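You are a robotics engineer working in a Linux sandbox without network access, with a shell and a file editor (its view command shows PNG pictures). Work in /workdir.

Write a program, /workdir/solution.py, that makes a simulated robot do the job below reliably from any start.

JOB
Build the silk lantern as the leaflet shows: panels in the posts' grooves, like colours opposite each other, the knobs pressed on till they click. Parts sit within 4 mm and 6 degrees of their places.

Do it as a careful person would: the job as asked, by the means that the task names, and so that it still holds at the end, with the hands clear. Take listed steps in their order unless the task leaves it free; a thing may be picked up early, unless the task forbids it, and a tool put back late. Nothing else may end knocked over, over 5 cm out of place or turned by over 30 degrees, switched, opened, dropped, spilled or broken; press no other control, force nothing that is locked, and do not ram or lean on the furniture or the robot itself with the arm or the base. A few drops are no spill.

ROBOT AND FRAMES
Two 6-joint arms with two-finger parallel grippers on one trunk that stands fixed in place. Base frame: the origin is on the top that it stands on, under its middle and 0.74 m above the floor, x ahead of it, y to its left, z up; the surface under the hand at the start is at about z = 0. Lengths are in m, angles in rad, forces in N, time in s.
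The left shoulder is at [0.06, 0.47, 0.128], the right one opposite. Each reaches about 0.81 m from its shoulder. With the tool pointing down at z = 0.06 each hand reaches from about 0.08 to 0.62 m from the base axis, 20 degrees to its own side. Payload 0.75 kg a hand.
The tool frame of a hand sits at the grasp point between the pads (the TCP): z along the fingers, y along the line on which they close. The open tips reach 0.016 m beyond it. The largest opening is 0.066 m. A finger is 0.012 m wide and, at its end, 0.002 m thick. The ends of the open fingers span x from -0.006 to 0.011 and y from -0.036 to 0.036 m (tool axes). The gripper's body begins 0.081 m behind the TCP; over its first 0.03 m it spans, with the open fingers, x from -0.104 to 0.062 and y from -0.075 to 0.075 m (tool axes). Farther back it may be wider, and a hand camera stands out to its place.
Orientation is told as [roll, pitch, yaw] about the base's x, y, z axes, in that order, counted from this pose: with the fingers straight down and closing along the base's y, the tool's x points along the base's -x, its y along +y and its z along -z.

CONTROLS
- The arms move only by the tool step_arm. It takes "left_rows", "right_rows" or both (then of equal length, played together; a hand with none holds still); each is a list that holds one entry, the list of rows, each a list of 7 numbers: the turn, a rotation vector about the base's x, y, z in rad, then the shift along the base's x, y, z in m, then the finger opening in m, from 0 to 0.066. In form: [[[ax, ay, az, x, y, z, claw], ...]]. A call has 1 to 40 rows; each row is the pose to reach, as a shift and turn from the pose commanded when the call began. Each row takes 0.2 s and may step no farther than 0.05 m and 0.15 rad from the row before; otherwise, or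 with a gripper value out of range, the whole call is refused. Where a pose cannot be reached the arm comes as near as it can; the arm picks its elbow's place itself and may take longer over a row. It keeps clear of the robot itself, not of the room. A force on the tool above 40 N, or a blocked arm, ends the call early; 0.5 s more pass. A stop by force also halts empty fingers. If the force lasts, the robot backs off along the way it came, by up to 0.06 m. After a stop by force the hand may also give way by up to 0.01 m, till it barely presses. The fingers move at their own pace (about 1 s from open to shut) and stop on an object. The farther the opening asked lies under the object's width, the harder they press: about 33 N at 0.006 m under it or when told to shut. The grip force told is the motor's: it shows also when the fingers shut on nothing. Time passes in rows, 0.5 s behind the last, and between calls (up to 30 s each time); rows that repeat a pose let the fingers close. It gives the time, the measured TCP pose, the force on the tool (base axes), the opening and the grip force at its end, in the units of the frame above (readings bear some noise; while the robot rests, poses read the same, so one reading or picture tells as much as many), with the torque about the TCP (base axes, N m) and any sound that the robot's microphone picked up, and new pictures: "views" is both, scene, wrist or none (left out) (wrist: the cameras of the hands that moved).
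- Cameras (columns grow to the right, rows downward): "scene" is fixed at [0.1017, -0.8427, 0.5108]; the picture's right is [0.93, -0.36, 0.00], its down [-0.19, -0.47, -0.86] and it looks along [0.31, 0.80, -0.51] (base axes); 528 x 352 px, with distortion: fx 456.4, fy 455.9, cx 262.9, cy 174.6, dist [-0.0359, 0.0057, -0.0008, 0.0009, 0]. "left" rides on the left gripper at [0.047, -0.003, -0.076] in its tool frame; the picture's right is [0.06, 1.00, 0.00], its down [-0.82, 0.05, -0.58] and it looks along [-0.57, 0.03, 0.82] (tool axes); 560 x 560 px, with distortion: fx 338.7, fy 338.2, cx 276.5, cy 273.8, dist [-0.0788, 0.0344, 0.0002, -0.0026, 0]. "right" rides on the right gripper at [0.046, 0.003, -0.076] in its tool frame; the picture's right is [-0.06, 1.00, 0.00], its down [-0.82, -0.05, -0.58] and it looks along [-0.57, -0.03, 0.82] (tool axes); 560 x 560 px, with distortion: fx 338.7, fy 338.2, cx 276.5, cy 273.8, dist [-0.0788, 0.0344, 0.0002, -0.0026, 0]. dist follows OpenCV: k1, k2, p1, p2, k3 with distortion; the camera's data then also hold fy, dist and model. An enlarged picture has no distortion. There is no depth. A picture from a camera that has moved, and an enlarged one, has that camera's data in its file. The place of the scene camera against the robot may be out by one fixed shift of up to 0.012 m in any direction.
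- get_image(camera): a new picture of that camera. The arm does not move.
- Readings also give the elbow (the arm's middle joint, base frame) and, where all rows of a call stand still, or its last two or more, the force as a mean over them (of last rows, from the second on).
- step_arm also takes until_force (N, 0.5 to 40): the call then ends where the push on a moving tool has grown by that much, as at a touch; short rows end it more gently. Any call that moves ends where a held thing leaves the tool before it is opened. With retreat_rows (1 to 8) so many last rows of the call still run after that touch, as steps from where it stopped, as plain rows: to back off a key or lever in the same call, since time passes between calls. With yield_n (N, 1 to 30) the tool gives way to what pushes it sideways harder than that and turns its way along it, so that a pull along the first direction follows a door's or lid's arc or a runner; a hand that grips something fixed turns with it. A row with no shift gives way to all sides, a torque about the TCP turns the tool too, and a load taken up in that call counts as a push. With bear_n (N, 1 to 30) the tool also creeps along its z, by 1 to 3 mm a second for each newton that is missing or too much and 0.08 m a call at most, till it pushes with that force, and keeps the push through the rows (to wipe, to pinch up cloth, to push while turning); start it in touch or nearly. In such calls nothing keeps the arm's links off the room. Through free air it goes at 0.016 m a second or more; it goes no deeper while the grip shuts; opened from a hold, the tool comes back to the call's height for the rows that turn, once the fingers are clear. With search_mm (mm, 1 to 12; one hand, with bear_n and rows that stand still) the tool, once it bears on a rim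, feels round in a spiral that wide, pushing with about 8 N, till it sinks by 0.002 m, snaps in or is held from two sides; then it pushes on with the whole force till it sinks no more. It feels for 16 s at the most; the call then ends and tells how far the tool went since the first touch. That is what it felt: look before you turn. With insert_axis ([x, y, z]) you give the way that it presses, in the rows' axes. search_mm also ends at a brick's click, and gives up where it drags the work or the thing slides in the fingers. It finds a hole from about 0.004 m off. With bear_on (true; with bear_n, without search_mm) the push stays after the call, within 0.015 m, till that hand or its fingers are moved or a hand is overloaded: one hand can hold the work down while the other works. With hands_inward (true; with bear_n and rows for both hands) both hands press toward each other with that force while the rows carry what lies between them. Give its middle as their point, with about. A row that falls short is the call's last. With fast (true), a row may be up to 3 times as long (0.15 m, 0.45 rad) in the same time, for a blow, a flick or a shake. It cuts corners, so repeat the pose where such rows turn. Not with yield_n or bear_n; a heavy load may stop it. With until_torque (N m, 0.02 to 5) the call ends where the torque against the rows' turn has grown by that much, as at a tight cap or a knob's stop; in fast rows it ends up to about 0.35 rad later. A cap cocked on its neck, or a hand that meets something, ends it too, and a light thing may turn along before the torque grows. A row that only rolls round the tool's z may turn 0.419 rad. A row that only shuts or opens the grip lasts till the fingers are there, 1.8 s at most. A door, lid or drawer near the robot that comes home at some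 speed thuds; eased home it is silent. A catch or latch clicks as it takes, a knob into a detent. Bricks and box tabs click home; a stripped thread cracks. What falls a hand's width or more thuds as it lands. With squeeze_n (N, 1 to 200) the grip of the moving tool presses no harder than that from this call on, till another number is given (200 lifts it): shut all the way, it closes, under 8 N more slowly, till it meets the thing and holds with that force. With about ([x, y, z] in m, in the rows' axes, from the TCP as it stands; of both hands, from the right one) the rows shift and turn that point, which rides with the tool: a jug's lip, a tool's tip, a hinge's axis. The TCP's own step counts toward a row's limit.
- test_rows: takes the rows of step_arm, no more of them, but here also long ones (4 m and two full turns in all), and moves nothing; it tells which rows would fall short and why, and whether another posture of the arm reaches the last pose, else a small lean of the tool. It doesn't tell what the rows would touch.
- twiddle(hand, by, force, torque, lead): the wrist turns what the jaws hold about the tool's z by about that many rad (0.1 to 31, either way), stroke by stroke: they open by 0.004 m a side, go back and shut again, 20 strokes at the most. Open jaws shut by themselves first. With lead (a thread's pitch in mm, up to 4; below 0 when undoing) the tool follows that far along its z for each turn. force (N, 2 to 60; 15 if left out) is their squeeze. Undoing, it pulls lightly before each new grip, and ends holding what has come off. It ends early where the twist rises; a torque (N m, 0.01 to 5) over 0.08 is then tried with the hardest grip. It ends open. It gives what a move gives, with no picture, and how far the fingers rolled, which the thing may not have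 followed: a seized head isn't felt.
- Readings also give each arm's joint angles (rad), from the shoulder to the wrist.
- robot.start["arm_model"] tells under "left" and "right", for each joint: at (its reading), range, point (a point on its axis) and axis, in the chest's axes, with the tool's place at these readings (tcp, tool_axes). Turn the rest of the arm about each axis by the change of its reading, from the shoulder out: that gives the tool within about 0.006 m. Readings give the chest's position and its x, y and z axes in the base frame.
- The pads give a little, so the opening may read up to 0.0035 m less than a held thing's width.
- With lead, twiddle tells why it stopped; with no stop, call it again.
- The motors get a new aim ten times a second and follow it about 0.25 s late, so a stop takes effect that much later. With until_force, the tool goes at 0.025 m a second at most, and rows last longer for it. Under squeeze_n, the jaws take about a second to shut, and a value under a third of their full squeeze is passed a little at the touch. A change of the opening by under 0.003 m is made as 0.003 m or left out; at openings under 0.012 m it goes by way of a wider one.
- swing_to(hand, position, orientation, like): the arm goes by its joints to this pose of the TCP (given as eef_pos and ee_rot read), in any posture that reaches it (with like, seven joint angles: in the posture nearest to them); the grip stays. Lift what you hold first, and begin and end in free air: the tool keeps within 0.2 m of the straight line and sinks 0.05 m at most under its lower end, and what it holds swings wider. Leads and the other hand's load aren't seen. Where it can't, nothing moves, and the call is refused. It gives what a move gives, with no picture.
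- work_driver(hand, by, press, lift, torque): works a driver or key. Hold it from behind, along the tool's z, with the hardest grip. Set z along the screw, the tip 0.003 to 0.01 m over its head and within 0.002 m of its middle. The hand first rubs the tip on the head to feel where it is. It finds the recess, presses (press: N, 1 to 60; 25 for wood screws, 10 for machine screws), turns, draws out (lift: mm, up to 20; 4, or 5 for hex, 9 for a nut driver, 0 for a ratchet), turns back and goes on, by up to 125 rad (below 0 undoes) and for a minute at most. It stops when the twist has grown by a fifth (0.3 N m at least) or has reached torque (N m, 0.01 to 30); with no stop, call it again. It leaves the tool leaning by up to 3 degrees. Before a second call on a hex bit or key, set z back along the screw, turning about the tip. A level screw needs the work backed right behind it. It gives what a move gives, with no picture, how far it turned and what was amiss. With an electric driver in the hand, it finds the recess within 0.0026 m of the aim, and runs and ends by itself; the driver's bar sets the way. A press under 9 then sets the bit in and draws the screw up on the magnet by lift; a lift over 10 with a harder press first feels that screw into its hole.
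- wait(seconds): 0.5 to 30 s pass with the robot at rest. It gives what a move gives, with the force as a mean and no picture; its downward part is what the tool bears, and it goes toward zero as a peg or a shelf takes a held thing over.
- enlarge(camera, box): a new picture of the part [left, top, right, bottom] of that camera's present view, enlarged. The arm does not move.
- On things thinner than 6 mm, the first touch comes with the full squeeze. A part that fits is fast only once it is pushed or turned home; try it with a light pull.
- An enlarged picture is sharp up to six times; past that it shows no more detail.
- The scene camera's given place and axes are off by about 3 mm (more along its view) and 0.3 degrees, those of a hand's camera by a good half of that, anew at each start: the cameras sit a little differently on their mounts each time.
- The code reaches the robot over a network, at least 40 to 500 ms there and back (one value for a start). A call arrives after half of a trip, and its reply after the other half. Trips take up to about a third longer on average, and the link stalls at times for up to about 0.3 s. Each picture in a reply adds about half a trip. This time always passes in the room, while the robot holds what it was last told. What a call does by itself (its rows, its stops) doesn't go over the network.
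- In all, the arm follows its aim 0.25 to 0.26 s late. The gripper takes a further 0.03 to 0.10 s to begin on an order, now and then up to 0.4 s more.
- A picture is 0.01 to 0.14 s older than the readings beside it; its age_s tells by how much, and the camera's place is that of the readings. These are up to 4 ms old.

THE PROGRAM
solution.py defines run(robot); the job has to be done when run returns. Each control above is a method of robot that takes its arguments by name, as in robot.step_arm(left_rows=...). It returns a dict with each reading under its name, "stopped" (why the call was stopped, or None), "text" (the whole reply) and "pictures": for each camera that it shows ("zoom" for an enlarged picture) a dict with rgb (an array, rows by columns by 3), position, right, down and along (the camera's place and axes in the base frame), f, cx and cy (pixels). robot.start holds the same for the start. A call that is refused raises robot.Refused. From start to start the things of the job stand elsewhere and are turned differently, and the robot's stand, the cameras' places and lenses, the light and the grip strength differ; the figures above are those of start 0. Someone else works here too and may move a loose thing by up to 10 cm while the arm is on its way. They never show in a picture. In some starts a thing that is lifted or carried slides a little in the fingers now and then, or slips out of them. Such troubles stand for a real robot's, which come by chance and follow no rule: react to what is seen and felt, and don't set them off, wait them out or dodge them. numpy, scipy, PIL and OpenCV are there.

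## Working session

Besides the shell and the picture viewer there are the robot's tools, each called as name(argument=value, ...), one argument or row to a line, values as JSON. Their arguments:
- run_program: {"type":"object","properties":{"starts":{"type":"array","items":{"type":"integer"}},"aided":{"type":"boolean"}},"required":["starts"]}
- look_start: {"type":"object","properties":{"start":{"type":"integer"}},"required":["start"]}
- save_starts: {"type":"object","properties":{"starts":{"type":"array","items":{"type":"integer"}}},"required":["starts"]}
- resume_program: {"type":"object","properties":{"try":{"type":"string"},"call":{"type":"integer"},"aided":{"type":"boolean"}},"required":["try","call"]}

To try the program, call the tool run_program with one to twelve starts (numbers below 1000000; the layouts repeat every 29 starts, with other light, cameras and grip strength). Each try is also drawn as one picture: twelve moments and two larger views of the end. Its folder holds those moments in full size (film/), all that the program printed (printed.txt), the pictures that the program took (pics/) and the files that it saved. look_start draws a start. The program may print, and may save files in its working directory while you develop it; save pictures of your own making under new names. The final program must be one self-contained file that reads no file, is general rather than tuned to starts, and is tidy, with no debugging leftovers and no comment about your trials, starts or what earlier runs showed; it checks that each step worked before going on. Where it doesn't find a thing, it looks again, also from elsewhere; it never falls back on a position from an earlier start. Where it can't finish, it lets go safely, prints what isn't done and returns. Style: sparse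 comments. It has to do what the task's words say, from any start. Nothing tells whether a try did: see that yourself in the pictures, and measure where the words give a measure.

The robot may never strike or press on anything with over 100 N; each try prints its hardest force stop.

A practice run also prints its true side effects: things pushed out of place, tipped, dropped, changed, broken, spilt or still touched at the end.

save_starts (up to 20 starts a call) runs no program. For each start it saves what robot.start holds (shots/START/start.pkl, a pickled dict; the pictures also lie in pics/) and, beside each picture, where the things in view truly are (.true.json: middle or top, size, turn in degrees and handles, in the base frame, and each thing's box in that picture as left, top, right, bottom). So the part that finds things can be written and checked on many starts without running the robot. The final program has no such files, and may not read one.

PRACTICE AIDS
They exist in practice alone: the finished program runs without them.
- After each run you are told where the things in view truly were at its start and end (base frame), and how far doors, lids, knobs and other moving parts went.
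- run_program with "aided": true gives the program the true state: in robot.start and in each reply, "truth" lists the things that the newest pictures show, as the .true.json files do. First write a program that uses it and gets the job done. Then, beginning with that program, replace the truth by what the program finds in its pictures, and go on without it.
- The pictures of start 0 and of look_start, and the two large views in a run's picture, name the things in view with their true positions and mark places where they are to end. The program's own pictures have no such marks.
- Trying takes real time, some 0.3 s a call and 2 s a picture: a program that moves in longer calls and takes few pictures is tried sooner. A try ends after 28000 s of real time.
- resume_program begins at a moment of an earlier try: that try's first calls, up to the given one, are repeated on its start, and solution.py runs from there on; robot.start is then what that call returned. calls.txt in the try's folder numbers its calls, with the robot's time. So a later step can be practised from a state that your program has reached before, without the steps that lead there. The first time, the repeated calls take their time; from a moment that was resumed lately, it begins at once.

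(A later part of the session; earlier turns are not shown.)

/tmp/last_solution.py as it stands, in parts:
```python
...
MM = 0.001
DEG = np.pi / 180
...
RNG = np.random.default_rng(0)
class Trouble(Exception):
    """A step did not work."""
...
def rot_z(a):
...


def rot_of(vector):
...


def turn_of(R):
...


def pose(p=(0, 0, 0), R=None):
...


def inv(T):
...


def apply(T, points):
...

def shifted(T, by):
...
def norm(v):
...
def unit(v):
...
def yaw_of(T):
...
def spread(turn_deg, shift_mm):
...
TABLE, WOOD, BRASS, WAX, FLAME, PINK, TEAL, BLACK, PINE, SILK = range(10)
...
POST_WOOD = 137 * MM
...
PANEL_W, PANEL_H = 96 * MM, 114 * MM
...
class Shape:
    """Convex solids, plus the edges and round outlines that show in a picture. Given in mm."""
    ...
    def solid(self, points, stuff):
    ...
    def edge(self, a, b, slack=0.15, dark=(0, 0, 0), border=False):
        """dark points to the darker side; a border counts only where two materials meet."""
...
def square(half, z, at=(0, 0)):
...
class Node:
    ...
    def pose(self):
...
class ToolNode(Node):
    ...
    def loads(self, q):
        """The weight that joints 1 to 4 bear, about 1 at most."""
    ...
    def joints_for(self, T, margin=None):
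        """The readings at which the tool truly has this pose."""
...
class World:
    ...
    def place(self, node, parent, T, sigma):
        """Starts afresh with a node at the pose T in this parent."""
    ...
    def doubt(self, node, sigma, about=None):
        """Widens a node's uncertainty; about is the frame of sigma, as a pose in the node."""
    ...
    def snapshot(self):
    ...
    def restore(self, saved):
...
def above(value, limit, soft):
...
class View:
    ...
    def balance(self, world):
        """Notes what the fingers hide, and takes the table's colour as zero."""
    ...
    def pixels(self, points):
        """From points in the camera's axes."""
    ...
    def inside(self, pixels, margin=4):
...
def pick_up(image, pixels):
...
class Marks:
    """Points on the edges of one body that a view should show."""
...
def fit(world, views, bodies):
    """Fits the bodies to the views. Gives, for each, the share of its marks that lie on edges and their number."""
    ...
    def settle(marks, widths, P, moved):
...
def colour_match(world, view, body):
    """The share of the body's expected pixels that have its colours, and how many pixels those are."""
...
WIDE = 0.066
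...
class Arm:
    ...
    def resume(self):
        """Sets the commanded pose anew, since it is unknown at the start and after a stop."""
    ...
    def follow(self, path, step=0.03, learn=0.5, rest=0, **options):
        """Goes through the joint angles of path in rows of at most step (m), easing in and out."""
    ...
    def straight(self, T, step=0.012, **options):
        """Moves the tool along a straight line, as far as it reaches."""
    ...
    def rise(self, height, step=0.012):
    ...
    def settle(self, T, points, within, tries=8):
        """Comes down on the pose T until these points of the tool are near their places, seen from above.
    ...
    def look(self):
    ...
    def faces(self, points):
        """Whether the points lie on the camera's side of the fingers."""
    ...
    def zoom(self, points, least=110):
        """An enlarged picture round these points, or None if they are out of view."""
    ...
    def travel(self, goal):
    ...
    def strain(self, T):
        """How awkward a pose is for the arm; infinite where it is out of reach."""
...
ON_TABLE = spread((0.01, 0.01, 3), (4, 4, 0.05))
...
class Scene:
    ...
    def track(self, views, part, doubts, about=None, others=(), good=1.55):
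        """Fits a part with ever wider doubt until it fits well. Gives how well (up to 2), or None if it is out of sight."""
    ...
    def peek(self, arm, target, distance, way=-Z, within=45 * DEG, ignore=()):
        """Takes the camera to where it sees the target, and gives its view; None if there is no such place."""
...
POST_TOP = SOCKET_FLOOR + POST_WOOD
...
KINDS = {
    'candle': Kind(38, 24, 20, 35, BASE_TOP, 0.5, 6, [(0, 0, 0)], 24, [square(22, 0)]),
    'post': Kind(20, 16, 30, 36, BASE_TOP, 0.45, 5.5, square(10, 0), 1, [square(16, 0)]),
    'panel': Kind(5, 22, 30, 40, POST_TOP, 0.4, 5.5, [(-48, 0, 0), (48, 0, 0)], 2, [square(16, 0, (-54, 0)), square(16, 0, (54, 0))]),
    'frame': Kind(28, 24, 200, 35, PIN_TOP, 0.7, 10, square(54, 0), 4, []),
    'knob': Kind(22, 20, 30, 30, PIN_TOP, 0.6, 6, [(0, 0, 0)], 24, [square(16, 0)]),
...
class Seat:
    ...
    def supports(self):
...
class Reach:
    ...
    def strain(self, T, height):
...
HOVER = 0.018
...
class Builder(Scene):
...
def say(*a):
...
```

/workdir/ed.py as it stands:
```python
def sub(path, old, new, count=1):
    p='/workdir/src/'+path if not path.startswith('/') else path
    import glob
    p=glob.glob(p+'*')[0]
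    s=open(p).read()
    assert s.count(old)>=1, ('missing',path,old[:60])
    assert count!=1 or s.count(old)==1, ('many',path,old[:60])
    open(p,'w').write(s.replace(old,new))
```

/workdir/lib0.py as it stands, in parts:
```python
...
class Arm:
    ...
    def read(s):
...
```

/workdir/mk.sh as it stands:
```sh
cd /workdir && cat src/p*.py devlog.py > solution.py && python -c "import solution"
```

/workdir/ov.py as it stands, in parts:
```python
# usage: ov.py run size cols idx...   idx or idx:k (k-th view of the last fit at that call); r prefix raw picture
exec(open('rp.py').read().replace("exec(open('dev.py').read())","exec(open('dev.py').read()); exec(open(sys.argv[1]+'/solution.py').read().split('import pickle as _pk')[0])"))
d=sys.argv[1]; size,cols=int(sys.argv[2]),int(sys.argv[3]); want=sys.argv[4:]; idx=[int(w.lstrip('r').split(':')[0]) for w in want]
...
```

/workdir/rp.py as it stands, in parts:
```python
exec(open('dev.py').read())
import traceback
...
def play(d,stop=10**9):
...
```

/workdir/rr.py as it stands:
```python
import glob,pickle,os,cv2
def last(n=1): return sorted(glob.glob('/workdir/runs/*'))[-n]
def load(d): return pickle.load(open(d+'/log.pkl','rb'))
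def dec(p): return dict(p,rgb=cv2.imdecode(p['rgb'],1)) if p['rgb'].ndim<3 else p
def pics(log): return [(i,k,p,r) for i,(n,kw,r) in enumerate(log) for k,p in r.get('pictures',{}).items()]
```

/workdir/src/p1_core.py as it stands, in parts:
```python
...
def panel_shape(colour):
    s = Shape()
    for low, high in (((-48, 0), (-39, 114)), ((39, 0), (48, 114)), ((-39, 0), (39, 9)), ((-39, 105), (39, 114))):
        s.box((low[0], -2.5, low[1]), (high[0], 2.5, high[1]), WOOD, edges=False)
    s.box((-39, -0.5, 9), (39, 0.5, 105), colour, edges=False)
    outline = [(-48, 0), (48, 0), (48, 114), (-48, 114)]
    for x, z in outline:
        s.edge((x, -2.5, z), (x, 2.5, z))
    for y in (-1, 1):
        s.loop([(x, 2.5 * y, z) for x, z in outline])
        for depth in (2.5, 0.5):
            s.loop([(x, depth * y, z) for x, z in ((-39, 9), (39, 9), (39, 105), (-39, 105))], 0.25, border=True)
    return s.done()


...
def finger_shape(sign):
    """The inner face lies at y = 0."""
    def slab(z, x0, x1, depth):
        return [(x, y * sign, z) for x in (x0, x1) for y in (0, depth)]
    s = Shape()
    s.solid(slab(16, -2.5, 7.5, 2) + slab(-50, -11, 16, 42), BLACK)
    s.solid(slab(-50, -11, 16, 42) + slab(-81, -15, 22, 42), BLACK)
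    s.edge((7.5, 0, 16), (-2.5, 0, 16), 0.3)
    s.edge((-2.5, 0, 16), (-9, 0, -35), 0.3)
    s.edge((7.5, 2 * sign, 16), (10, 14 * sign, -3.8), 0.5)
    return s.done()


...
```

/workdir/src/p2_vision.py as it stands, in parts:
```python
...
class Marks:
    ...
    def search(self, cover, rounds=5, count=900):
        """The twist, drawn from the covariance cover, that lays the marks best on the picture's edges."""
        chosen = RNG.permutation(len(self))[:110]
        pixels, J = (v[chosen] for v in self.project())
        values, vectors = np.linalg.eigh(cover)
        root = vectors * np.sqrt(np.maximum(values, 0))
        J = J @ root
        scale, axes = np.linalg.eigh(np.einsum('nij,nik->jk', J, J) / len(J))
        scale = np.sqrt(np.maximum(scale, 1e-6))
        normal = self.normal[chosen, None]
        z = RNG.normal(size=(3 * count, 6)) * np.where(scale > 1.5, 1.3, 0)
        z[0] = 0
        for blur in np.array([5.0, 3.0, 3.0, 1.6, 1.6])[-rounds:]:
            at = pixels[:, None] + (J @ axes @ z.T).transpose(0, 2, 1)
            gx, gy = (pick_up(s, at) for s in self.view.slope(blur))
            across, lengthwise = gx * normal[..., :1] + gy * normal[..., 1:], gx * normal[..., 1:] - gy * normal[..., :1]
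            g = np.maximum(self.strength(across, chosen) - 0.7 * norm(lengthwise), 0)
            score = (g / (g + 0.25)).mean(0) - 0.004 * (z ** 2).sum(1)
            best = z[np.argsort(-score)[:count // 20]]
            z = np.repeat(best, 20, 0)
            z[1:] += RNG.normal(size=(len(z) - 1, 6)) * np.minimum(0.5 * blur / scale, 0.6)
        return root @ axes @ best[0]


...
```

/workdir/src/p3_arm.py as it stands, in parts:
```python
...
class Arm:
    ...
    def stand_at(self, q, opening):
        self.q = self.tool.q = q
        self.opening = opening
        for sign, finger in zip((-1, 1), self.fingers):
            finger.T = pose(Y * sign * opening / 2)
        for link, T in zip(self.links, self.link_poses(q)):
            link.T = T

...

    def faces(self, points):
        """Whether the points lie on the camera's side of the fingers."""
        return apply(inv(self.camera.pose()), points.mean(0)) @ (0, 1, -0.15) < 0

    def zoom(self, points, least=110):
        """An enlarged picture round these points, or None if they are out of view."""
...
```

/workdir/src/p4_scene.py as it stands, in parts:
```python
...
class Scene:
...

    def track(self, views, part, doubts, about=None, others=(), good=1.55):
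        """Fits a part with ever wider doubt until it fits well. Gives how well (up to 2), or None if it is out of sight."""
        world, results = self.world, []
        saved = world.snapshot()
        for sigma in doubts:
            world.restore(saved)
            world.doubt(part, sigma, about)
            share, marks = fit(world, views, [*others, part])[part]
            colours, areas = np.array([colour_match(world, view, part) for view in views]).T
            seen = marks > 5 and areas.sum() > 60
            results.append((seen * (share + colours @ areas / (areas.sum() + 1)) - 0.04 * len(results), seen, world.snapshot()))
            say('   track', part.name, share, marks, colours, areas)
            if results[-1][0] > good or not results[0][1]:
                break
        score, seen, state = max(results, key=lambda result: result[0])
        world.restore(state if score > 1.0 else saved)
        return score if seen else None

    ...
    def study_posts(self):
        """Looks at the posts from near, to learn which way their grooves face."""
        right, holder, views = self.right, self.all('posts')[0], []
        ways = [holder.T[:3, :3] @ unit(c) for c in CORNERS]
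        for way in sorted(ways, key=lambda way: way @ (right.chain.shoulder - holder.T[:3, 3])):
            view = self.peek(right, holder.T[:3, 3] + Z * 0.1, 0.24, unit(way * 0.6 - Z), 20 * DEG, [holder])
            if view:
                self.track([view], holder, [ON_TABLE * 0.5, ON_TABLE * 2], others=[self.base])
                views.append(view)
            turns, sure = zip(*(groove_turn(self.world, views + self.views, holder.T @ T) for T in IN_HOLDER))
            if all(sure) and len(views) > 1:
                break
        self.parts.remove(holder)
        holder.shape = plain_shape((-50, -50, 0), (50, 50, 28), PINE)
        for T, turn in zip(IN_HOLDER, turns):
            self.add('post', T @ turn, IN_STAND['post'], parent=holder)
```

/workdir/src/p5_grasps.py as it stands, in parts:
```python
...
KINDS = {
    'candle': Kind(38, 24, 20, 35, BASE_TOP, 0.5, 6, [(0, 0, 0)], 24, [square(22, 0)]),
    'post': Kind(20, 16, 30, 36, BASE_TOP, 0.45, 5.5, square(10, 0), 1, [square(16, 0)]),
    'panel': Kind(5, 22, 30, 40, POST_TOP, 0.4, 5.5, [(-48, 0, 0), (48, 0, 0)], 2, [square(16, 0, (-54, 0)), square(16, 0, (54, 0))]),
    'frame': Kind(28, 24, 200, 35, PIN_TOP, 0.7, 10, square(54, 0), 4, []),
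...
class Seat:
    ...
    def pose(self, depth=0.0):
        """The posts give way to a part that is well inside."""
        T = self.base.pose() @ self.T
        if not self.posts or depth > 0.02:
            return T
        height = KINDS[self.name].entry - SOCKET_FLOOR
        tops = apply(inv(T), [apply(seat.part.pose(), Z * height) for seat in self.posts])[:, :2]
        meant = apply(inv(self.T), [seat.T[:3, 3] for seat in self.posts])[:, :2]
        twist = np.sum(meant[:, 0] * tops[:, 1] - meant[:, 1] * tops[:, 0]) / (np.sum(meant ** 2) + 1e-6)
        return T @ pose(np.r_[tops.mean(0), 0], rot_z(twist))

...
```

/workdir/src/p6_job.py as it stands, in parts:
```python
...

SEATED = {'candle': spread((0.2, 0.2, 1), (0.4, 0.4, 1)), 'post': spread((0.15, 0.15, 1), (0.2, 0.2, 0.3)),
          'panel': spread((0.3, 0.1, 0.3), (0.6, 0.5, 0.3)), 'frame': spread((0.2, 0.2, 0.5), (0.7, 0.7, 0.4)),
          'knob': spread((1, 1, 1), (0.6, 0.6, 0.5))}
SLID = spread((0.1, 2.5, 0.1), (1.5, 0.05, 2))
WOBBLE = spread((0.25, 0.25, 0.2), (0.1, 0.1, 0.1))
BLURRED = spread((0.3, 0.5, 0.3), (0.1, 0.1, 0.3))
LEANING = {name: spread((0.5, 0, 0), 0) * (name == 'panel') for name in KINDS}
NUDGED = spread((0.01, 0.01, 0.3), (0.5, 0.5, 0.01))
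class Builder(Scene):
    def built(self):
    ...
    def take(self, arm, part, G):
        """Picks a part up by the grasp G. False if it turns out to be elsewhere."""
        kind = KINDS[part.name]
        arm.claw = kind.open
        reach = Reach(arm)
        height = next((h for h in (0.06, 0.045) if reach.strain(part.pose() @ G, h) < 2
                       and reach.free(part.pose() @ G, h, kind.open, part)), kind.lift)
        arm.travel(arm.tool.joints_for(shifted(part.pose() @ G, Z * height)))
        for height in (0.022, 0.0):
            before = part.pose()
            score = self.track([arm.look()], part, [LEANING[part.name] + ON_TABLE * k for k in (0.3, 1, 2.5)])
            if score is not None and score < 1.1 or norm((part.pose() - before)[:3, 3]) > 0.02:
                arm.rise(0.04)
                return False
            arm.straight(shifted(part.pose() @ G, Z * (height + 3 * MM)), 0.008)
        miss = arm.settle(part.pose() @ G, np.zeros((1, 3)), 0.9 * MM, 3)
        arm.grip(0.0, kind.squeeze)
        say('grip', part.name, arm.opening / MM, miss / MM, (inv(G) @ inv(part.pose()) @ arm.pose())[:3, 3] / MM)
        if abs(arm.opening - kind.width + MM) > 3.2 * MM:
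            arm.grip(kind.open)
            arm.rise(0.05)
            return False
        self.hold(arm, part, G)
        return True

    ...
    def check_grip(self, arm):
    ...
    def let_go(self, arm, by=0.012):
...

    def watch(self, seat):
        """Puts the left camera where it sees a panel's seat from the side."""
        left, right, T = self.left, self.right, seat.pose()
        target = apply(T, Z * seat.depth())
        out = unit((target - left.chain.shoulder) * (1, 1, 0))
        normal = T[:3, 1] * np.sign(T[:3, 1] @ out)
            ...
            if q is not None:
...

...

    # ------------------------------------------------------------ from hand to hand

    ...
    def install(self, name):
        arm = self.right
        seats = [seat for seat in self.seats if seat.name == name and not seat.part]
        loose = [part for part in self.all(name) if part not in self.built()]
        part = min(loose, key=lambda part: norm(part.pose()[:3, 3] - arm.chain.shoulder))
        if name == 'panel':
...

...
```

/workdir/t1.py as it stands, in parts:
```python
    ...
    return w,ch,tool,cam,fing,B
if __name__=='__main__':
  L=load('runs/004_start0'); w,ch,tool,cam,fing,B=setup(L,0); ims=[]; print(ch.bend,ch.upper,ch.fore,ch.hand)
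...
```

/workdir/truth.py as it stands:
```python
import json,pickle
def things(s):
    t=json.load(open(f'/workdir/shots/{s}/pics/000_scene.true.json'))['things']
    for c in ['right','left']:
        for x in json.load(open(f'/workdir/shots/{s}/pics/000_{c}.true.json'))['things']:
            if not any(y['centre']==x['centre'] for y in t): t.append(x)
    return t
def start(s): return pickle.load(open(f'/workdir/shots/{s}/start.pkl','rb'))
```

```bash
cd /workdir && export OMP_NUM_THREADS=1 && python - <<'E'
from ed import sub
sub('p1','''    """The inner face lies at y = 0."""
    def slab(z, x0, x1, depth):
        return [(x, y * sign, z) for x in (x0, x1) for y in (0, depth)]
    s = Shape()
    s.solid(slab(16, -2.5, 7.5, 2) + slab(-50, -11, 16, 42), BLACK)
    s.solid(slab(-50, -11, 16, 42) + slab(-81, -15, 22, 42), BLACK)
    s.edge((7.5, 0, 16), (-2.5, 0, 16), 0.3)
    s.edge((-2.5, 0, 16), (-9, 0, -35), 0.3)
''','''    """The inner face of the tip lies at y = 0."""
    def slab(z, x0, x1, inner, outer):
        return [(x, y * sign, z) for x in (x0, x1) for y in (inner, outer)]
    s = Shape()
    s.solid(slab(16, -2.5, 7.5, 0, 2) + slab(-50, -20.7, 16, 4.9, 42), BLACK)
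    s.solid(slab(-50, -20.7, 16, 4.9, 42) + slab(-81, -24, 22, 7, 42), BLACK)
    s.edge((7.5, 0, 16), (-2.5, 0, 16), 0.3)
    s.edge((-2.5, 0, 16), (-15.3, 3.4 * sign, -30.3), 0.3)
''')
sub('p1','''        s.edge((x, -2.5, z), (x, 2.5, z))
''','''        s.edge((x, -2.5, z), (x, 2.5, z), 0.1)
''')
sub('p2','''        chosen = RNG.permutation(len(self))[:110]
''','''        chosen = RNG.choice(len(self), 130, p=self.share ** -0.5 / np.sum(self.share ** -0.5))
''')
sub('p3','''            finger.T = pose(Y * sign * opening / 2)
''','''            finger.T = pose(Y * sign * (opening + 1.5 * MM * (self.claw == 0)) / 2)
''')
sub('p3','''    def faces(self, points):
        """Whether the points lie on the camera's side of the fingers."""
        return apply(inv(self.camera.pose()), points.mean(0)) @ (0, 1, -0.15) < 0

''','')
sub('p4','''    def track(self, views, part, doubts, about=None, others=(), good=1.55):
        """Fits a part with ever wider doubt until it fits well. Gives how well (up to 2), or None if it is out of sight."""
        world, results = self.world, []
        saved = world.snapshot()
        for sigma in doubts:
            world.restore(saved)
            world.doubt(part, sigma, about)
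            share, marks = fit(world, views, [*others, part])[part]
            colours, areas = np.array([colour_match(world, view, part) for view in views]).T
            seen = marks > 5 and areas.sum() > 60
            results.append((seen * (share + colours @ areas / (areas.sum() + 1)) - 0.04 * len(results), seen, world.snapshot()))
            say('   track', part.name, share, marks, colours, areas)
''','''    def track(self, views, parts, doubts, about=None, good=1.55):
        """Fits parts, with ever wider doubt about the first, until they fit well.

        Gives how well (up to 2), or None if they are out of sight.
        """
        world, results = self.world, []
        saved = world.snapshot()
        for sigma in doubts:
            world.restore(saved)
            world.doubt(parts[0], sigma, about)
            shares, marks = np.array(list(fit(world, views, parts).values())).T
            colours, areas = np.array([colour_match(world, view, parts[0]) for view in views]).T
            seen = marks.sum() > 5 and areas.sum() > 60
            score = shares @ marks / (marks.sum() + 0.1) + colours @ areas / (areas.sum() + 1)
            results.append((seen * score - 0.04 * len(results), seen, world.snapshot()))
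            say('   track', parts[0].name, shares, marks.astype(int), colours, areas.astype(int))
''')
sub('p4','''self.track([view], holder, [ON_TABLE * 0.5, ON_TABLE * 2], others=[self.base])''','''self.track([view], [holder], [ON_TABLE * 0.5, ON_TABLE * 2])''')
sub('p5','''BASE_TOP, 0.5, 6, [(0, 0, 0)], 24, [square(22, 0)]),''','''BASE_TOP, 0.5, 6, [(0, 0, 0)], 24, [square(22, 0)]),''')
sub('p5','''POST_TOP, 0.4, 5.5, [(-48, 0, 0), (48, 0, 0)], 2, [square(16, 0, (-54, 0)), square(16, 0, (54, 0))]),''','''POST_TOP, 0.4, 4.2, [(-48, 0, 0), (48, 0, 0)], 2,
                  [square(r, z, (x, 0)) for r, x, z in ((16, -54, 0), (16, 54, 0), (8, -46, 114), (8, 46, 114))]),''')
s=open('src/p6_job.py').read()
a=s.index('    def watch(self, seat):'); b=s.index('    # ------------------------------------------------------------ from hand to hand')
s=s[:a]+'''    def steady(self):
        """A post that nothing touches stands upright in its socket."""
        for seat in self.seats:
            if seat.name == 'post' and seat.part:
                off = inv(seat.T) @ seat.part.T
                top = apply(off, Z * POST_WOOD) * (1, 1, 0)
                foot = np.clip(top, -0.6 * MM, 0.6 * MM)
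                R = rot_of(np.cross(Z, np.clip(top - foot, -3 * MM, 3 * MM)) * 0.4 / POST_WOOD) @ rot_z(np.clip(yaw_of(off), -0.05, 0.05))
                self.world.place(seat.part, self.base, seat.T @ pose(foot, R), SEATED['post'])

    def landmarks(self, but=()):
        return [part for part in self.built() if part.name not in ('panel', 'knob') and part not in but]

    def inspect(self):
        """Measures the lantern from above."""
        arm = self.right
        arm.claw = WIDE
        view = self.peek(arm, apply(self.base.pose(), Z * POST_TOP), 0.27, within=25 * DEG, ignore=self.built())
        self.steady()
        self.track([view], self.landmarks(), [NUDGED * k for k in (1, 5, 16)])
        fit(self.world, [arm.zoom(apply(self.base.pose(), square(0.07, POST_TOP)))], self.landmarks())
        say('inspect', [np.r_[apply(inv(s.T) @ s.part.T, Z * POST_WOOD)[:2] / MM, yaw_of(inv(s.T) @ s.part.T) / DEG] for s in self.seats[1:5]])

    def sight(self, arm, seat, close=True, touching=False):
        """Measures the held part and its seat."""
        part, kind, world = arm.held, KINDS[seat.name], self.world
        self.check_grip(arm)
        view, pads = arm.look(), inv(part.T) @ pose(Z * 6 * MM)
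        self.steady()
        fixed = self.landmarks(but=seat.supports() if touching else ())
        self.track([view], fixed, [NUDGED * k for k in (1, 5, 16)])
        self.track([view], [part], [SLID * k for k in (0.6, 1.5, 4)], pads, 1.65)
        say('sight', turn_of(part.T @ self.G) / DEG, (part.T @ self.G)[:3, 3] / MM)
        if close:
            marks = Marks(world, view, part).points
            zooms = [arm.zoom(apply(part.pose(), points)) for points in kind.sights
                     if (norm(marks - points.mean(0)) < np.ptp(points[:, 0])).any()]
            world.doubt(part, BLURRED, pads)
            world.doubt(self.base, NUDGED)
            fine = fit(world, [zoom for zoom in zooms if zoom], fixed + [part])
            say('  zoom', [(b.name, *f) for b, f in fine.items() if f[1]], turn_of(part.T @ self.G) / DEG, (part.T @ self.G)[:3, 3] / MM)

    def seat_it(self, arm, seat, turn):
        part, kind = arm.held, KINDS[seat.name]

        def aim(depth, offset=np.eye(4)):
            return shifted(seat.pose(depth) @ offset @ turn @ inv(part.T), Z * (seat.depth() - depth))

        def sunk():
            return seat.depth() - apply(inv(seat.pose()) @ part.pose(), kind.feet)[:, 2].max()

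        def state():
            return apply(inv(seat.pose() @ turn) @ part.pose(), kind.feet[:2]) / MM - (kind.feet[:2] + Z * seat.depth()) / MM

        height = next((h for h in (0.04, 0.028) if arm.strain(aim(-h)) < 1.5), HOVER)
        arm.travel(arm.tool.joints_for(aim(-height)))
        self.sight(arm, seat, False)
        stages = [d for d in np.array([kind.probe / MM, 12, 40, 80]) * MM if d < seat.depth() - 3 * MM] + [seat.depth()]
        for attempt in range(10):
            arm.straight(aim(-9 * MM), 0.006)
            self.sight(arm, seat)
            arm.straight(aim(-4 * MM), 0.004)
            self.sight(arm, seat)
            x, y, yaw = RNG.normal(size=3) * np.clip(attempt - 1, 0, 3) * (0.17 * MM, 0.17 * MM, 0.15 * DEG)
            miss = arm.settle(aim(-1.8 * MM, pose((x, y, 0), rot_z(yaw))), apply(part.T, kind.feet), kind.within)
            say('settled', seat.name, attempt, miss / MM, state())
            for depth in stages:
                T = shifted(arm.pose(), Z * (sunk() - depth)) if depth == stages[0] else aim(depth)
                arm.straight(T, 0.0015 if depth < 0.015 else 0.004, learn=0)
                felt = sunk()
                self.sight(arm, seat, seat.name == 'panel' and depth < 0.015, touching=True)
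                say('  stage', depth / MM, felt / MM, sunk() / MM, state())
                if sunk() < min(depth - 2 * MM, 0.9 * depth - MM) or (depth < 0.015 and felt - sunk() > 1.5 * MM):
                    break
            else:
                break
            arm.rise(felt + 7 * MM, 0.004)
            self.sight(arm, seat, False)
        else:
            raise Trouble('the %s does not go in' % seat.name)
        if seat.name == 'knob':
            self.press(arm)

    def press(self, arm):
        """Pushes straight down, harder step by step, until something clicks."""
        start = T = arm.pose()
        for _ in range(14):
            T = shifted(T, (start - arm.pose())[:3, 3] * (0.6, 0.6, 0) - Z * 2 * MM)
            free = arm.follow([arm.tool.joints_for(T)], step=0.003, learn=0, rest=1)
            heard = arm.reply.get('heard')
            say('press', (arm.pose() - start)[:3, 3] / MM, arm.reply['right_ft_force'])
            if heard or not free:
                break
        if not arm.in_step:
            arm.resume()
        arm.follow([arm.q], learn=0)
        if not heard:
            raise Trouble('the knob did not click')

    def leave(self, arm, seat, turn):
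        part = arm.held
        self.let_go(arm)
        self.world.place(part, self.base, inv(self.base.pose()) @ seat.pose() @ turn, SEATED[seat.name])
        seat.part = part
        arm.rise(0.05, 0.008)
        view = arm.look()
        self.steady()
        self.track([view], self.landmarks(), [NUDGED * k for k in (1, 5, 16)])
        score = self.track([view], [part], [np.zeros(6)])
        say('seated', seat.name, score, turn_of(inv(seat.T @ turn) @ part.T) / DEG, (inv(seat.T @ turn) @ part.T)[:3, 3] / MM)

'''+s[b:]
s=s.replace("self.track([arm.look()], part, [LEANING","self.track([arm.look()], [part], [LEANING")
s=s.replace("'post': spread((0.15, 0.15, 1), (0.2, 0.2, 0.3))","'post': spread((0.2, 0.2, 0.8), (0.25, 0.25, 0.2))")
s=s.replace("WOBBLE = spread((0.25, 0.25, 0.2), (0.1, 0.1, 0.1))\n","")
s=s.replace('''        arm = self.right
        seats = [seat for seat in self.seats if seat.name == name''','''        arm = self.right
        if name in ('panel', 'frame'):
            self.inspect()
        seats = [seat for seat in self.seats if seat.name == name''')
open('src/p6_job.py','w').write(s)
sub('p5',"if not self.posts or depth > 0.02:","if not self.posts or depth > 0.02:")
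E
sh mk.sh
```

```text
(no output)
```

run_program(
  starts=[2],
)

```text
start 2: the program ran to its end; ended at 842 s after 606 calls; force stops 0; side effects: lantern panel1 is still touched; picture: runs/022_start2/film.png
truly, at the start (base frame, m): lantern base middle [0.306, -0.209, 0.015], turned -83.0 degrees; battery candle middle [0.109, -0.249, 0.033], turned -88.0 degrees; grooved post middle [0.439, -0.293, 0.088], turned -92.0 degrees; grooved post middle [0.437, -0.353, 0.088], turned -2.0 degrees; grooved post middle [0.497, -0.356, 0.088], turned -92.0 degrees; grooved post middle [0.499, -0.296, 0.088], turned 178.0 degrees; pink silk panel middle [0.439, 0.058, 0.065], turned -2.0 degrees; teal silk panel middle [0.437, 0.017, 0.065], turned -2.0 degrees; pink silk panel middle [0.434, -0.079, 0.065], turned -2.0 degrees; teal silk panel middle [0.436, -0.029, 0.065], turned -2.0 degrees; lantern frame middle [0.173, 0.078, 0.006], turned -85.0 degrees; brass knob middle [0.207, -0.366, 0.013], turned 147.0 degrees; brass knob middle [0.461, -0.181, 0.013], turned -110.0 degrees; brass knob middle [0.298, -0.361, 0.013], turned 35.0 degrees; brass knob middle [0.167, -0.192, 0.013], turned -144.0 degrees; panel holder middle [0.436, -0.008, 0.014], turned -92.0 degrees
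truly, at the end (base frame, m): lantern base middle [0.302, -0.208, 0.015], turned -82.0 degrees; grooved post middle [0.243, -0.164, 0.088], turned -82.0 degrees; grooved post middle [0.257, -0.271, 0.088], turned 8.0 degrees; grooved post middle [0.348, -0.147, 0.088], turned -172.0 degrees; grooved post middle [0.364, -0.253, 0.088], turned 99.0 degrees; pink silk panel middle [0.439, 0.058, 0.065], turned -2.0 degrees; teal silk panel middle [0.299, -0.152, 0.192], turned -170.0 degrees; pink silk panel middle [0.31, -0.262, 0.087], turned 9.0 degrees; teal silk panel middle [0.25, -0.218, 0.088], turned -82.0 degrees; lantern frame middle [0.173, 0.078, 0.006], turned -85.0 degrees; brass knob middle [0.207, -0.366, 0.013], turned 147.0 degrees; brass knob middle [0.461, -0.181, 0.013], turned -110.0 degrees; brass knob middle [0.298, -0.361, 0.013], turned 35.0 degrees; brass knob middle [0.167, -0.192, 0.013], turned -144.0 degrees; leaf collar middle [0.26, 0.435, 0.011], turned -60.0 degrees; leaf collar middle [0.255, 0.55, 0.011], turned -108.0 degrees
Not done: the panel does not go in
```

```bash
cd /workdir && cat > st.sh <<'E'
# usage: st.sh dir from-pattern [n] [exclude]
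sed -n "/$2/,\$p" $1/say.txt | grep -v -E "${4:-zoom|sight|track}" | cut -d' ' -f1,3- | sed 's/\.\([0-9]\)[0-9]/.\1/g; s/-0\.0/0/g; s/0\.0/0/g; s/  */ /g; s/[][]//g' | cut -c1-150 | head -${3:-70}
E
sh st.sh runs/022_start2 inspect 75
```

```text
180 inspect -0.6 0.3 0.4 0.2 0.9 0.1 0.7 0 0.1 0 -0.6 0
180 plan panel 0 0 -1.0
187 grip panel 3.5 0.6 1.2 0.7 2.1
205 settled panel 0 0.3 0 0.2 1.5 0 -0.1 1.8
211 stage 4.2 4.9 2.3 0.5 -0.1 -4.7 0.5 -0.4 -2.3
229 settled panel 1 0.4 -0.1 0.5 1.3 -0.1 0.3 1.2
234 stage 4.2 5.0 5.1 -1.1 0.4 -5.1 -1.1 0.6 -5.5
239 stage 12.0 11.3 11.5 0 -0.7 -11.6 0 -0.5 -11.5
241 stage 40 40.5 39.9 1.1 -0.7 -40.8 1.1 -0.6 -39.9
243 stage 80 79.7 81.4 -2.6 -1.0 -81.4 -2.6 -0.9 -84.3
245 stage 117.0 116.3 113.3 3.2 0.2 -115.1 3.2 0.4 -113.3
248 seated panel 1.9 -0.2 0 -0.1 -0.6 0.5 0
251 inspect 0 0.1 0.3 0.2 0.5 -0.6 0.2 0.1 -0.2 0 -0.2 0.2
252 plan panel 0 0 -1.0
252 pass 0.2 0 0.1 0.9 0 -0.4 0 0 0 0 0 -1.0 0 0 0.1
260 grip panel 3.5 0.5 -1.4 0 0.3
270 grip panel 3.5 0.5 -0.2 -0.7 0.3
286 settled panel 0 0.2 -0.1 -0.3 2.7 -0.1 -0.2 2.7
291 stage 4.2 4.5 4.7 -0.8 0.3 -4.7 -0.8 0.2 -5.3
296 stage 12.0 7.7 7.7 -1.2 1.6 -7.7 -1.2 1.5 -8.9
312 settled panel 1 0.4 -0.5 -0.2 1.7 -0.5 -0.2 1.6
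317 stage 4.2 4.1 4.2 -1.1 -0.1 -4.2 -1.1 0 -5.6
322 stage 12.0 13.9 14.4 -0.3 0.1 -14.4 -0.3 0.3 -14.5
324 stage 40 39.9 41.8 -2.2 0.5 -41.8 -2.2 0.7 -42.5
326 stage 80 80.2 80.6 -3.7 0.3 -80.6 -3.7 0.7 -81.1
328 stage 117.0 116.5 115.7 -4.1 -0.2 -115.7 -4.1 0.1 -117.2
331 seated panel 1.9 0.3 0 -0.1 0.3 0 0
334 inspect 0 0.2 0.7 0.4 0.1 0.3 0.4 -0.1 0.7 0.1 -0.7 -0.2
335 plan panel 0 0 -1.0
335 pass 0.2 0 0.1 0.9 0 -0.4 0 0 0 0 0 -1.0 0 0 0.1
344 grip panel 3.5 0.6 -2.2 0 0.4
355 grip panel 3.5 0.4 0.1 0.1 0.9
379 settled panel 0 0.6 -0.5 0 3.3 -0.5 -0.1 3.2
385 stage 4.2 5.8 7.3 9.0 1.9 -12.1 8.8 -0.8 -7.3
391 stage 12.0 15.1 15.7 5.0 2.4 -20.4 4.9 1.4 -15.7
393 stage 40 19.4 22.9 -22.4 2.9 -23.3 -22.5 0.5 -22.9
413 settled panel 1 0.3 0.1 0.1 1.7 0.1 -0.1 1.8
418 stage 4.2 3.5 1.7 2.4 0.4 -4.1 2.3 -0.3 -1.7
434 settled panel 2 0.3 -0.3 -0.5 0.7 -0.3 -0.3 1.1
439 stage 4.2 4.3 3.3 0.5 -1.3 -5.2 0.5 -1.5 -3.3
444 stage 12.0 4.6 3.7 -1.2 -1.4 -3.7 -1.2 -1.4 -4.7
457 settled panel 3 0.2 -0.6 0.3 1.9 -0.6 0 2.0
462 stage 4.2 4.4 4.2 -0.4 -0.2 -4.5 -0.4 -1.0 -4.2
467 stage 12.0 4.3 3.9 -3.5 -2.7 -3.9 -3.5 -2.8 -5.5
483 settled panel 4 0.3 -1.2 0 2.1 -1.2 -0.1 2.2
488 stage 4.2 3.7 3.5 -2.1 -0.6 -3.5 -2.1 -0.8 -3.8
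493 stage 12.0 5.9 4.3 -4.6 -1.6 -4.3 -4.6 -2.1 -7.2
508 settled panel 5 0.4 1.2 -0.4 2.1 1.2 -0.7 2.1
513 stage 4.2 4.5 4.9 -0.6 -0.1 -4.9 -0.6 -0.9 -5.2
518 stage 12.0 7.2 6.2 -5.8 -0.4 -6.2 -5.8 -1.6 -8.5
535 settled panel 6 0.5 0 0 1.3 0 -1.9 1.4
540 stage 4.2 3.9 2.0 1.4 -0.8 -4.4 1.4 -2.4 -2.0
557 settled panel 7 0.2 -1.1 1.4 2.0 -1.1 -0.4 2.0
562 stage 4.2 2.4 2.1 -2.1 0.5 -2.1 -2.1 -1.6 -2.1
576 settled panel 8 0.2 -0.7 -0.3 2.1 -0.7 -1.1 1.9
581 stage 4.2 1.6 0.2 -0.7 -0.4 -1.2 -0.7 -1.4 -0.2
599 settled panel 9 0.1 -0.6 0.4 1.6 -0.6 0.1 1.5
604 stage 4.2 -1.3 -1.4 -3.2 -0.5 1.4 -3.2 -0.8 -0.1
606 cpu 132.5
```

```bash
cd /workdir && export OMP_NUM_THREADS=1 && rm -f v/a.png; awk '$1>=356 && $1<=393' runs/022_start2/say.txt | cut -d' ' -f1,3- | sed 's/\.\([0-9]\)[0-9]/.\1/g; s/-0\.0/0/g; s/0\.0/0/g; s/  */ /g; s/[][]//g' | grep -v 'track base' | cut -c1-130
```

```text
360 track panel 0.9 186 0.8 5290
360 sight 0.2 1.2 0 -1.5 -0.2 -2.7
362 track panel 0.9 184 0.8 5195
362 sight 0.3 1.2 -0.1 -1.6 -0.2 -2.5
365 zoom base 0.9 392 candle 0.9 120 post 0.9 31 post 0.8 247 panel 0.8 648 0.2 1.2 -0.1 -1.5 -0.2 -2.8
367 track panel 0.8 181 0.8 5656
367 sight 0.2 6.9 -0.1 -1.6 -0.2 -0.4
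371 zoom base 0.8 453 candle 0.9 81 post 0.8 116 post 0.2 223 panel 0.7 885 0.2 7.3 0 -1.8 -0.1 -0.4
379 settled panel 0 0.6 -0.5 0 3.3 -0.5 -0.1 3.2
381 track panel 0.5 175 0.7 5572
381 track panel 0.5 181 0.7 5718
381 track panel 0.5 193 0.7 5252
381 sight 0.2 9.4 0 -1.5 -0.1 0.2
385 zoom base 0.6 552 candle 0 91 panel 0.5 909 0.3 9.1 0.5 -1.7 -0.2 0.4
385 stage 4.2 5.8 7.3 9.0 1.9 -12.1 8.8 -0.8 -7.3
387 track panel 0.5 177 0.7 5028
387 track panel 0.5 187 0.7 5733
387 track panel 0.5 183 0.7 5186
387 sight 0.2 11.9 0.5 -1.1 -0.2 1.4
391 zoom base 0.8 392 candle 0 84 panel 0.5 971 0.2 11.6 0.6 -1.4 -0.3 2.1
391 stage 12.0 15.1 15.7 5.0 2.4 -20.4 4.9 1.4 -15.7
393 track panel 0.4 191 0.7 5345
393 track panel 0.4 192 0.7 4961
393 track panel 0.6 197 0.8 4711
393 sight 1.1 13.7 1.2 -2.8 -0.6 -2.2
393 stage 40 19.4 22.9 -22.4 2.9 -23.3 -22.5 0.5 -22.9
```

```bash
cd /workdir && export OMP_NUM_THREADS=1 && rm -f v/a.png; time python ov.py runs/022_start2 520 3 362 365:0 367 371:0 381 r461 2>&1 | tail -3
```

```text
end of log 382
real	1m7.223s
user	1m6.444s
sys	0m2.403s
```

View /workdir/v/a.png

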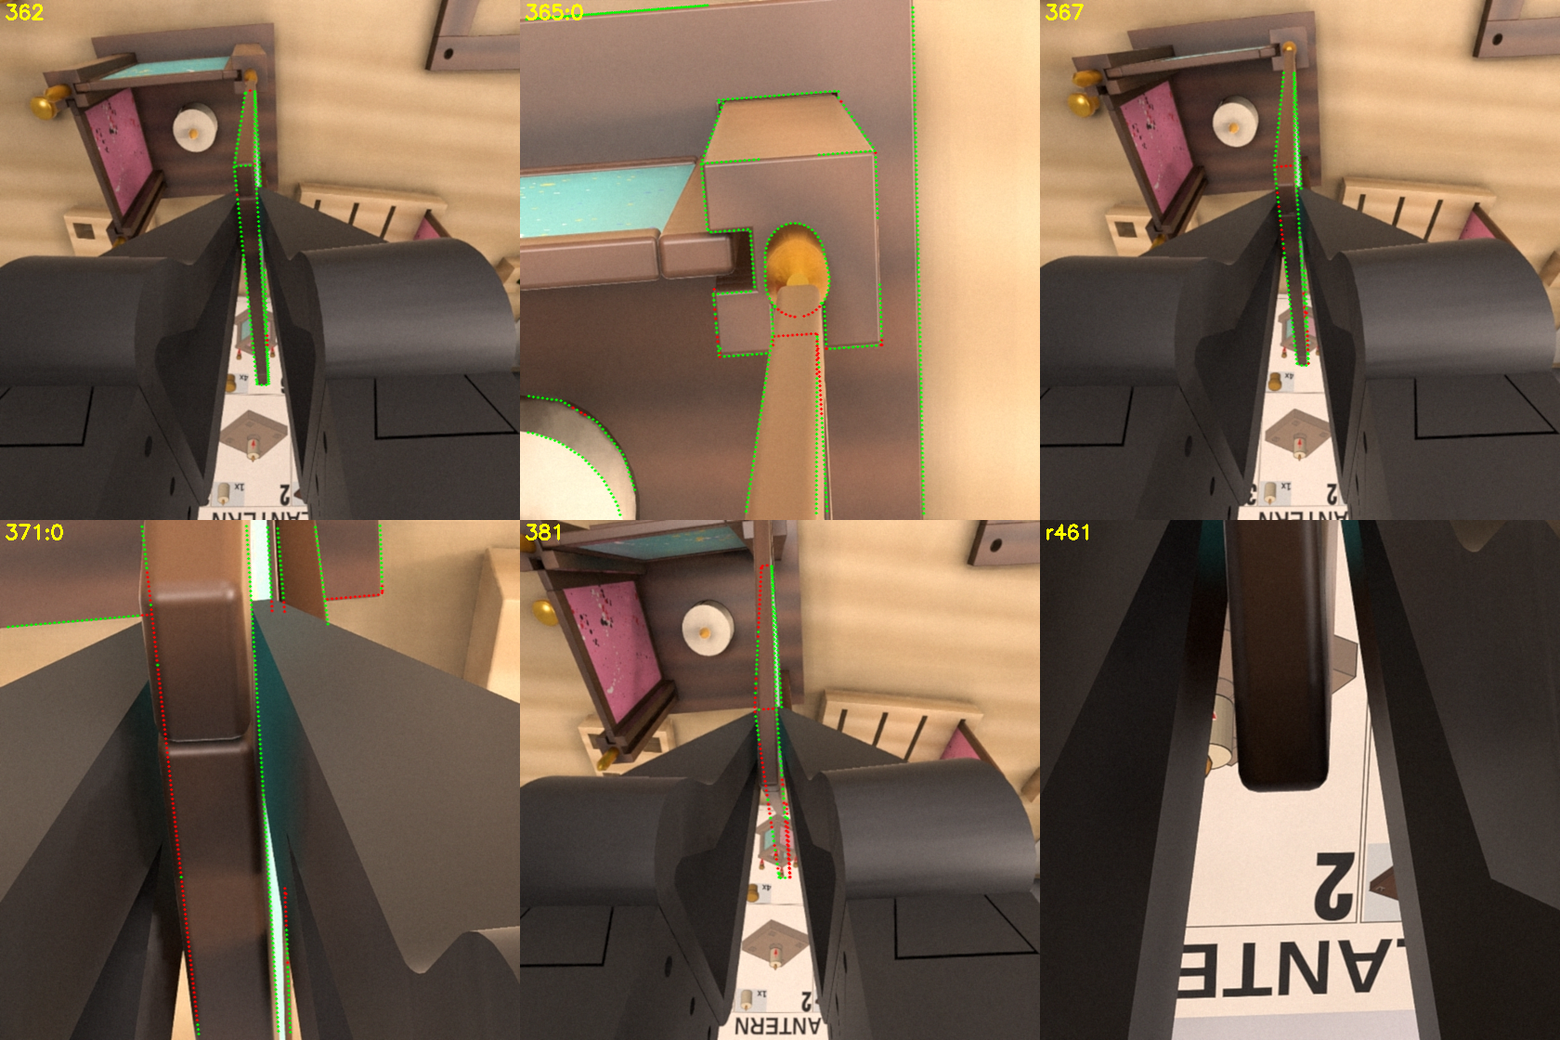

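```bash
cd /workdir && export OMP_NUM_THREADS=1 && cat > snap.py <<'E'
# usage: snap.py run name : pickles world + pictures at each close sight of that kind of part
exec(open('rp.py').read().replace("exec(open('dev.py').read())","exec(open('dev.py').read()); exec(open(sys.argv[1]+'/solution.py').read().split('import pickle as _pk')[0])"))
import os
d,name=sys.argv[1:3]; os.makedirs('snaps',exist_ok=True)
_s=Builder.sight
def sight(self,arm,seat,close=True,touching=False):
    i=self.robot.i
    if seat.name==name: blob=pickle.dumps((self.world,arm.camera,arm.held,self.base,self.landmarks(but=seat.supports() if touching else ()),self.G))
    _s(self,arm,seat,close,touching)
    if seat.name==name: pickle.dump((blob,d,i+1,self.robot.i,touching),open('snaps/%s_%s_%03d.pkl'%(name,d[5:],i+1),'wb'))
Builder.sight=sight
play(d)
E
time python snap.py runs/022_start2 panel; ls snaps | wc -l; du -sh snaps
```

```text
Trouble the panel does not go in 606
72
26M	snaps
real	1m47.884s
user	1m47.017s
sys	0m3.686s
```

```bash
cd /workdir && export OMP_NUM_THREADS=1 && rm -f v/a.png && cat > e1.py <<'E'
exec(open('rp.py').read())
Ls={}
def get(f):
    blob,d,i0,i1,touch=pickle.load(open(f,'rb'))
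    world,cam,part,base,fixed,G=pickle.loads(blob)
    if d not in Ls: Ls.clear(); Ls[d]=pickle.load(open(d+'/log.pkl','rb'))
    views=[View(dec(list(Ls[d][i][2]['pictures'].values())[0]),cam).balance(world) for i in range(i0,i1+1)]
    return world,cam,part,base,fixed,G,views,touch
def patch(view,part,corner,s,y):
    T=inv(view.pose())@part.pose(); eye=inv(T)[:3,3]
    u=unit(np.cross(Y,corner-eye)); u*=np.sign(u@(corner-Z*PANEL_H/2))
    P=corner+s[:,None,None]*u+y[None,:,None]*Y
    px=view.pixels(apply(T,P))
    return pick_up(view.rgb,px)*view.inside(px,0)[...,None]
if __name__=='__main__' and len(sys.argv)==1:
    rows=[[],[]]
    for f in sorted(glob.glob('snaps/panel*')):
        world,cam,part,base,fixed,G,views,touch=get(f)
        if len(views)<3 or len(rows[0])>=32: continue
        eye=apply(inv(part.pose()),cam.pose()[:3,3]); sx=np.sign(eye[0])
        for row,c in zip(rows,(np.array([sx*48,0,0])*MM,np.array([-sx*48,0,114])*MM)):
            v=max(views,key=lambda v:v.f[0]*v.inside(v.pixels(apply(inv(v.pose())@part.pose(),c)),20))
            im=patch(v,part,c,np.arange(12,-12,-0.125)*MM,np.arange(-6,6,0.125)*MM).astype(np.uint8).copy()
            cv2.putText(im,f[-7:-4]+'t'*touch,(2,12),0,.45,(255,255,0),1); im[96,:8]=im[96,-8:]=(0,255,0); row.append(im)
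    n=len(rows[0])//2
    cv2.imwrite('v/a.png',np.vstack([np.hstack(r[k*n:k*n+n]) for r in rows for k in (0,1)])[:,:,::-1])
E
python e1.py
```

```text
(no output)
```

View /workdir/v/a.png

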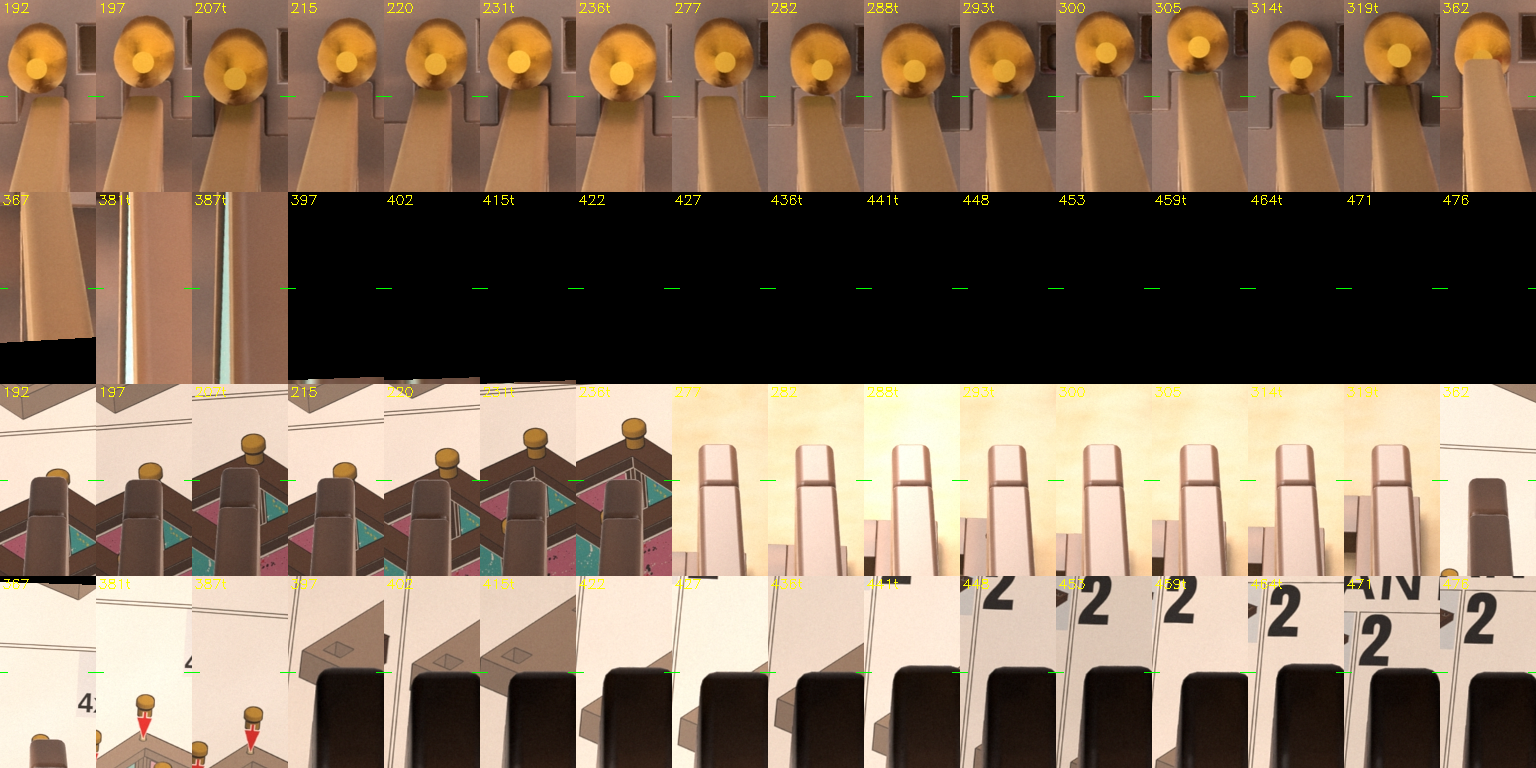

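```bash
cd /workdir && export OMP_NUM_THREADS=1 && rm -f v/a.png && python - <<'E'
import pickle,numpy as np
np.set_printoptions(precision=2,suppress=True)
P=np.array([np.r_[(p:=pickle.load(open(f'shots/{k}/start.pkl','rb'))['pictures']['scene'])['position'],p['along'],p['f']] for k in range(29)])
print(P.min(0),P.max(0))
E
cat > solution.py <<'E'
import numpy as np, cv2
def run(robot):
    p=robot.get_image(camera='scene')['pictures']['scene']
    R=np.array([p['right'],p['down'],p['along']]); v=R@(np.array([0.303,-0.208,0.17])-p['position']); u=v[:2]/v[2]*p['f']+[p['cx'],p['cy']]
    z=robot.enlarge(camera='scene',box=[int(u[0]-110),int(u[1]-110),int(u[0]+110),int(u[1]+110)])['pictures']['zoom']
    print(z['rgb'].shape,z['f'],u)
    cv2.imwrite('/tmp/x.png',p['rgb'][:,:,::-1]); cv2.imwrite('s.png',p['rgb'][:,:,::-1]); cv2.imwrite('z.png',z['rgb'][:,:,::-1])
E
```

```text
[ -0.39  -1.26   0.33   0.2   -0.95  -0.97 365.7 ] [  0.19   0.86   1.14   0.73   0.9   -0.2  456.4 ]
```

resume_program(
  try="022_start2",
  call=365,
)

```text
start 2: the program ran to its end; ended at 609 s after 2 calls; force stops 0; side effects: lantern panel1 is still touched; picture: runs/023_start2/film.png
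truly, at the start (base frame, m): lantern base middle [0.306, -0.209, 0.015], turned -83.0 degrees; battery candle middle [0.109, -0.249, 0.033], turned -88.0 degrees; grooved post middle [0.439, -0.293, 0.088], turned -92.0 degrees; grooved post middle [0.437, -0.353, 0.088], turned -2.0 degrees; grooved post middle [0.497, -0.356, 0.088], turned -92.0 degrees; grooved post middle [0.499, -0.296, 0.088], turned 178.0 degrees; pink silk panel middle [0.439, 0.058, 0.065], turned -2.0 degrees; teal silk panel middle [0.437, 0.017, 0.065], turned -2.0 degrees; pink silk panel middle [0.434, -0.079, 0.065], turned -2.0 degrees; teal silk panel middle [0.436, -0.029, 0.065], turned -2.0 degrees; lantern frame middle [0.173, 0.078, 0.006], turned -85.0 degrees; brass knob middle [0.207, -0.366, 0.013], turned 147.0 degrees; brass knob middle [0.461, -0.181, 0.013], turned -110.0 degrees; brass knob middle [0.298, -0.361, 0.013], turned 35.0 degrees; brass knob middle [0.167, -0.192, 0.013], turned -144.0 degrees; panel holder middle [0.436, -0.008, 0.014], turned -92.0 degrees
truly, at the end (base frame, m): lantern base middle [0.306, -0.209, 0.015], turned -83.0 degrees; battery candle middle [0.306, -0.208, 0.041], turned -111.0 degrees; grooved post middle [0.246, -0.161, 0.087], turned -84.0 degrees; grooved post middle [0.258, -0.268, 0.088], turned 7.0 degrees; grooved post middle [0.353, -0.149, 0.088], turned -173.0 degrees; grooved post middle [0.365, -0.256, 0.088], turned 96.0 degrees; pink silk panel middle [0.439, 0.058, 0.065], turned -2.0 degrees; teal silk panel middle [0.295, -0.156, 0.223], turned -174.0 degrees; pink silk panel middle [0.312, -0.262, 0.087], turned 7.0 degrees; teal silk panel middle [0.252, -0.215, 0.087], turned -83.0 degrees; lantern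 frame middle [0.173, 0.078, 0.006], turned -85.0 degrees; brass knob middle [0.207, -0.366, 0.013], turned 147.0 degrees; brass knob middle [0.461, -0.181, 0.013], turned -110.0 degrees; brass knob middle [0.298, -0.361, 0.013], turned 35.0 degrees; brass knob middle [0.167, -0.192, 0.013], turned -144.0 degrees; leaf collar middle [0.26, 0.435, 0.011], turned -60.0 degrees
(354, 528, 3) 716.3 [233.17823928 162.741582  ]
```

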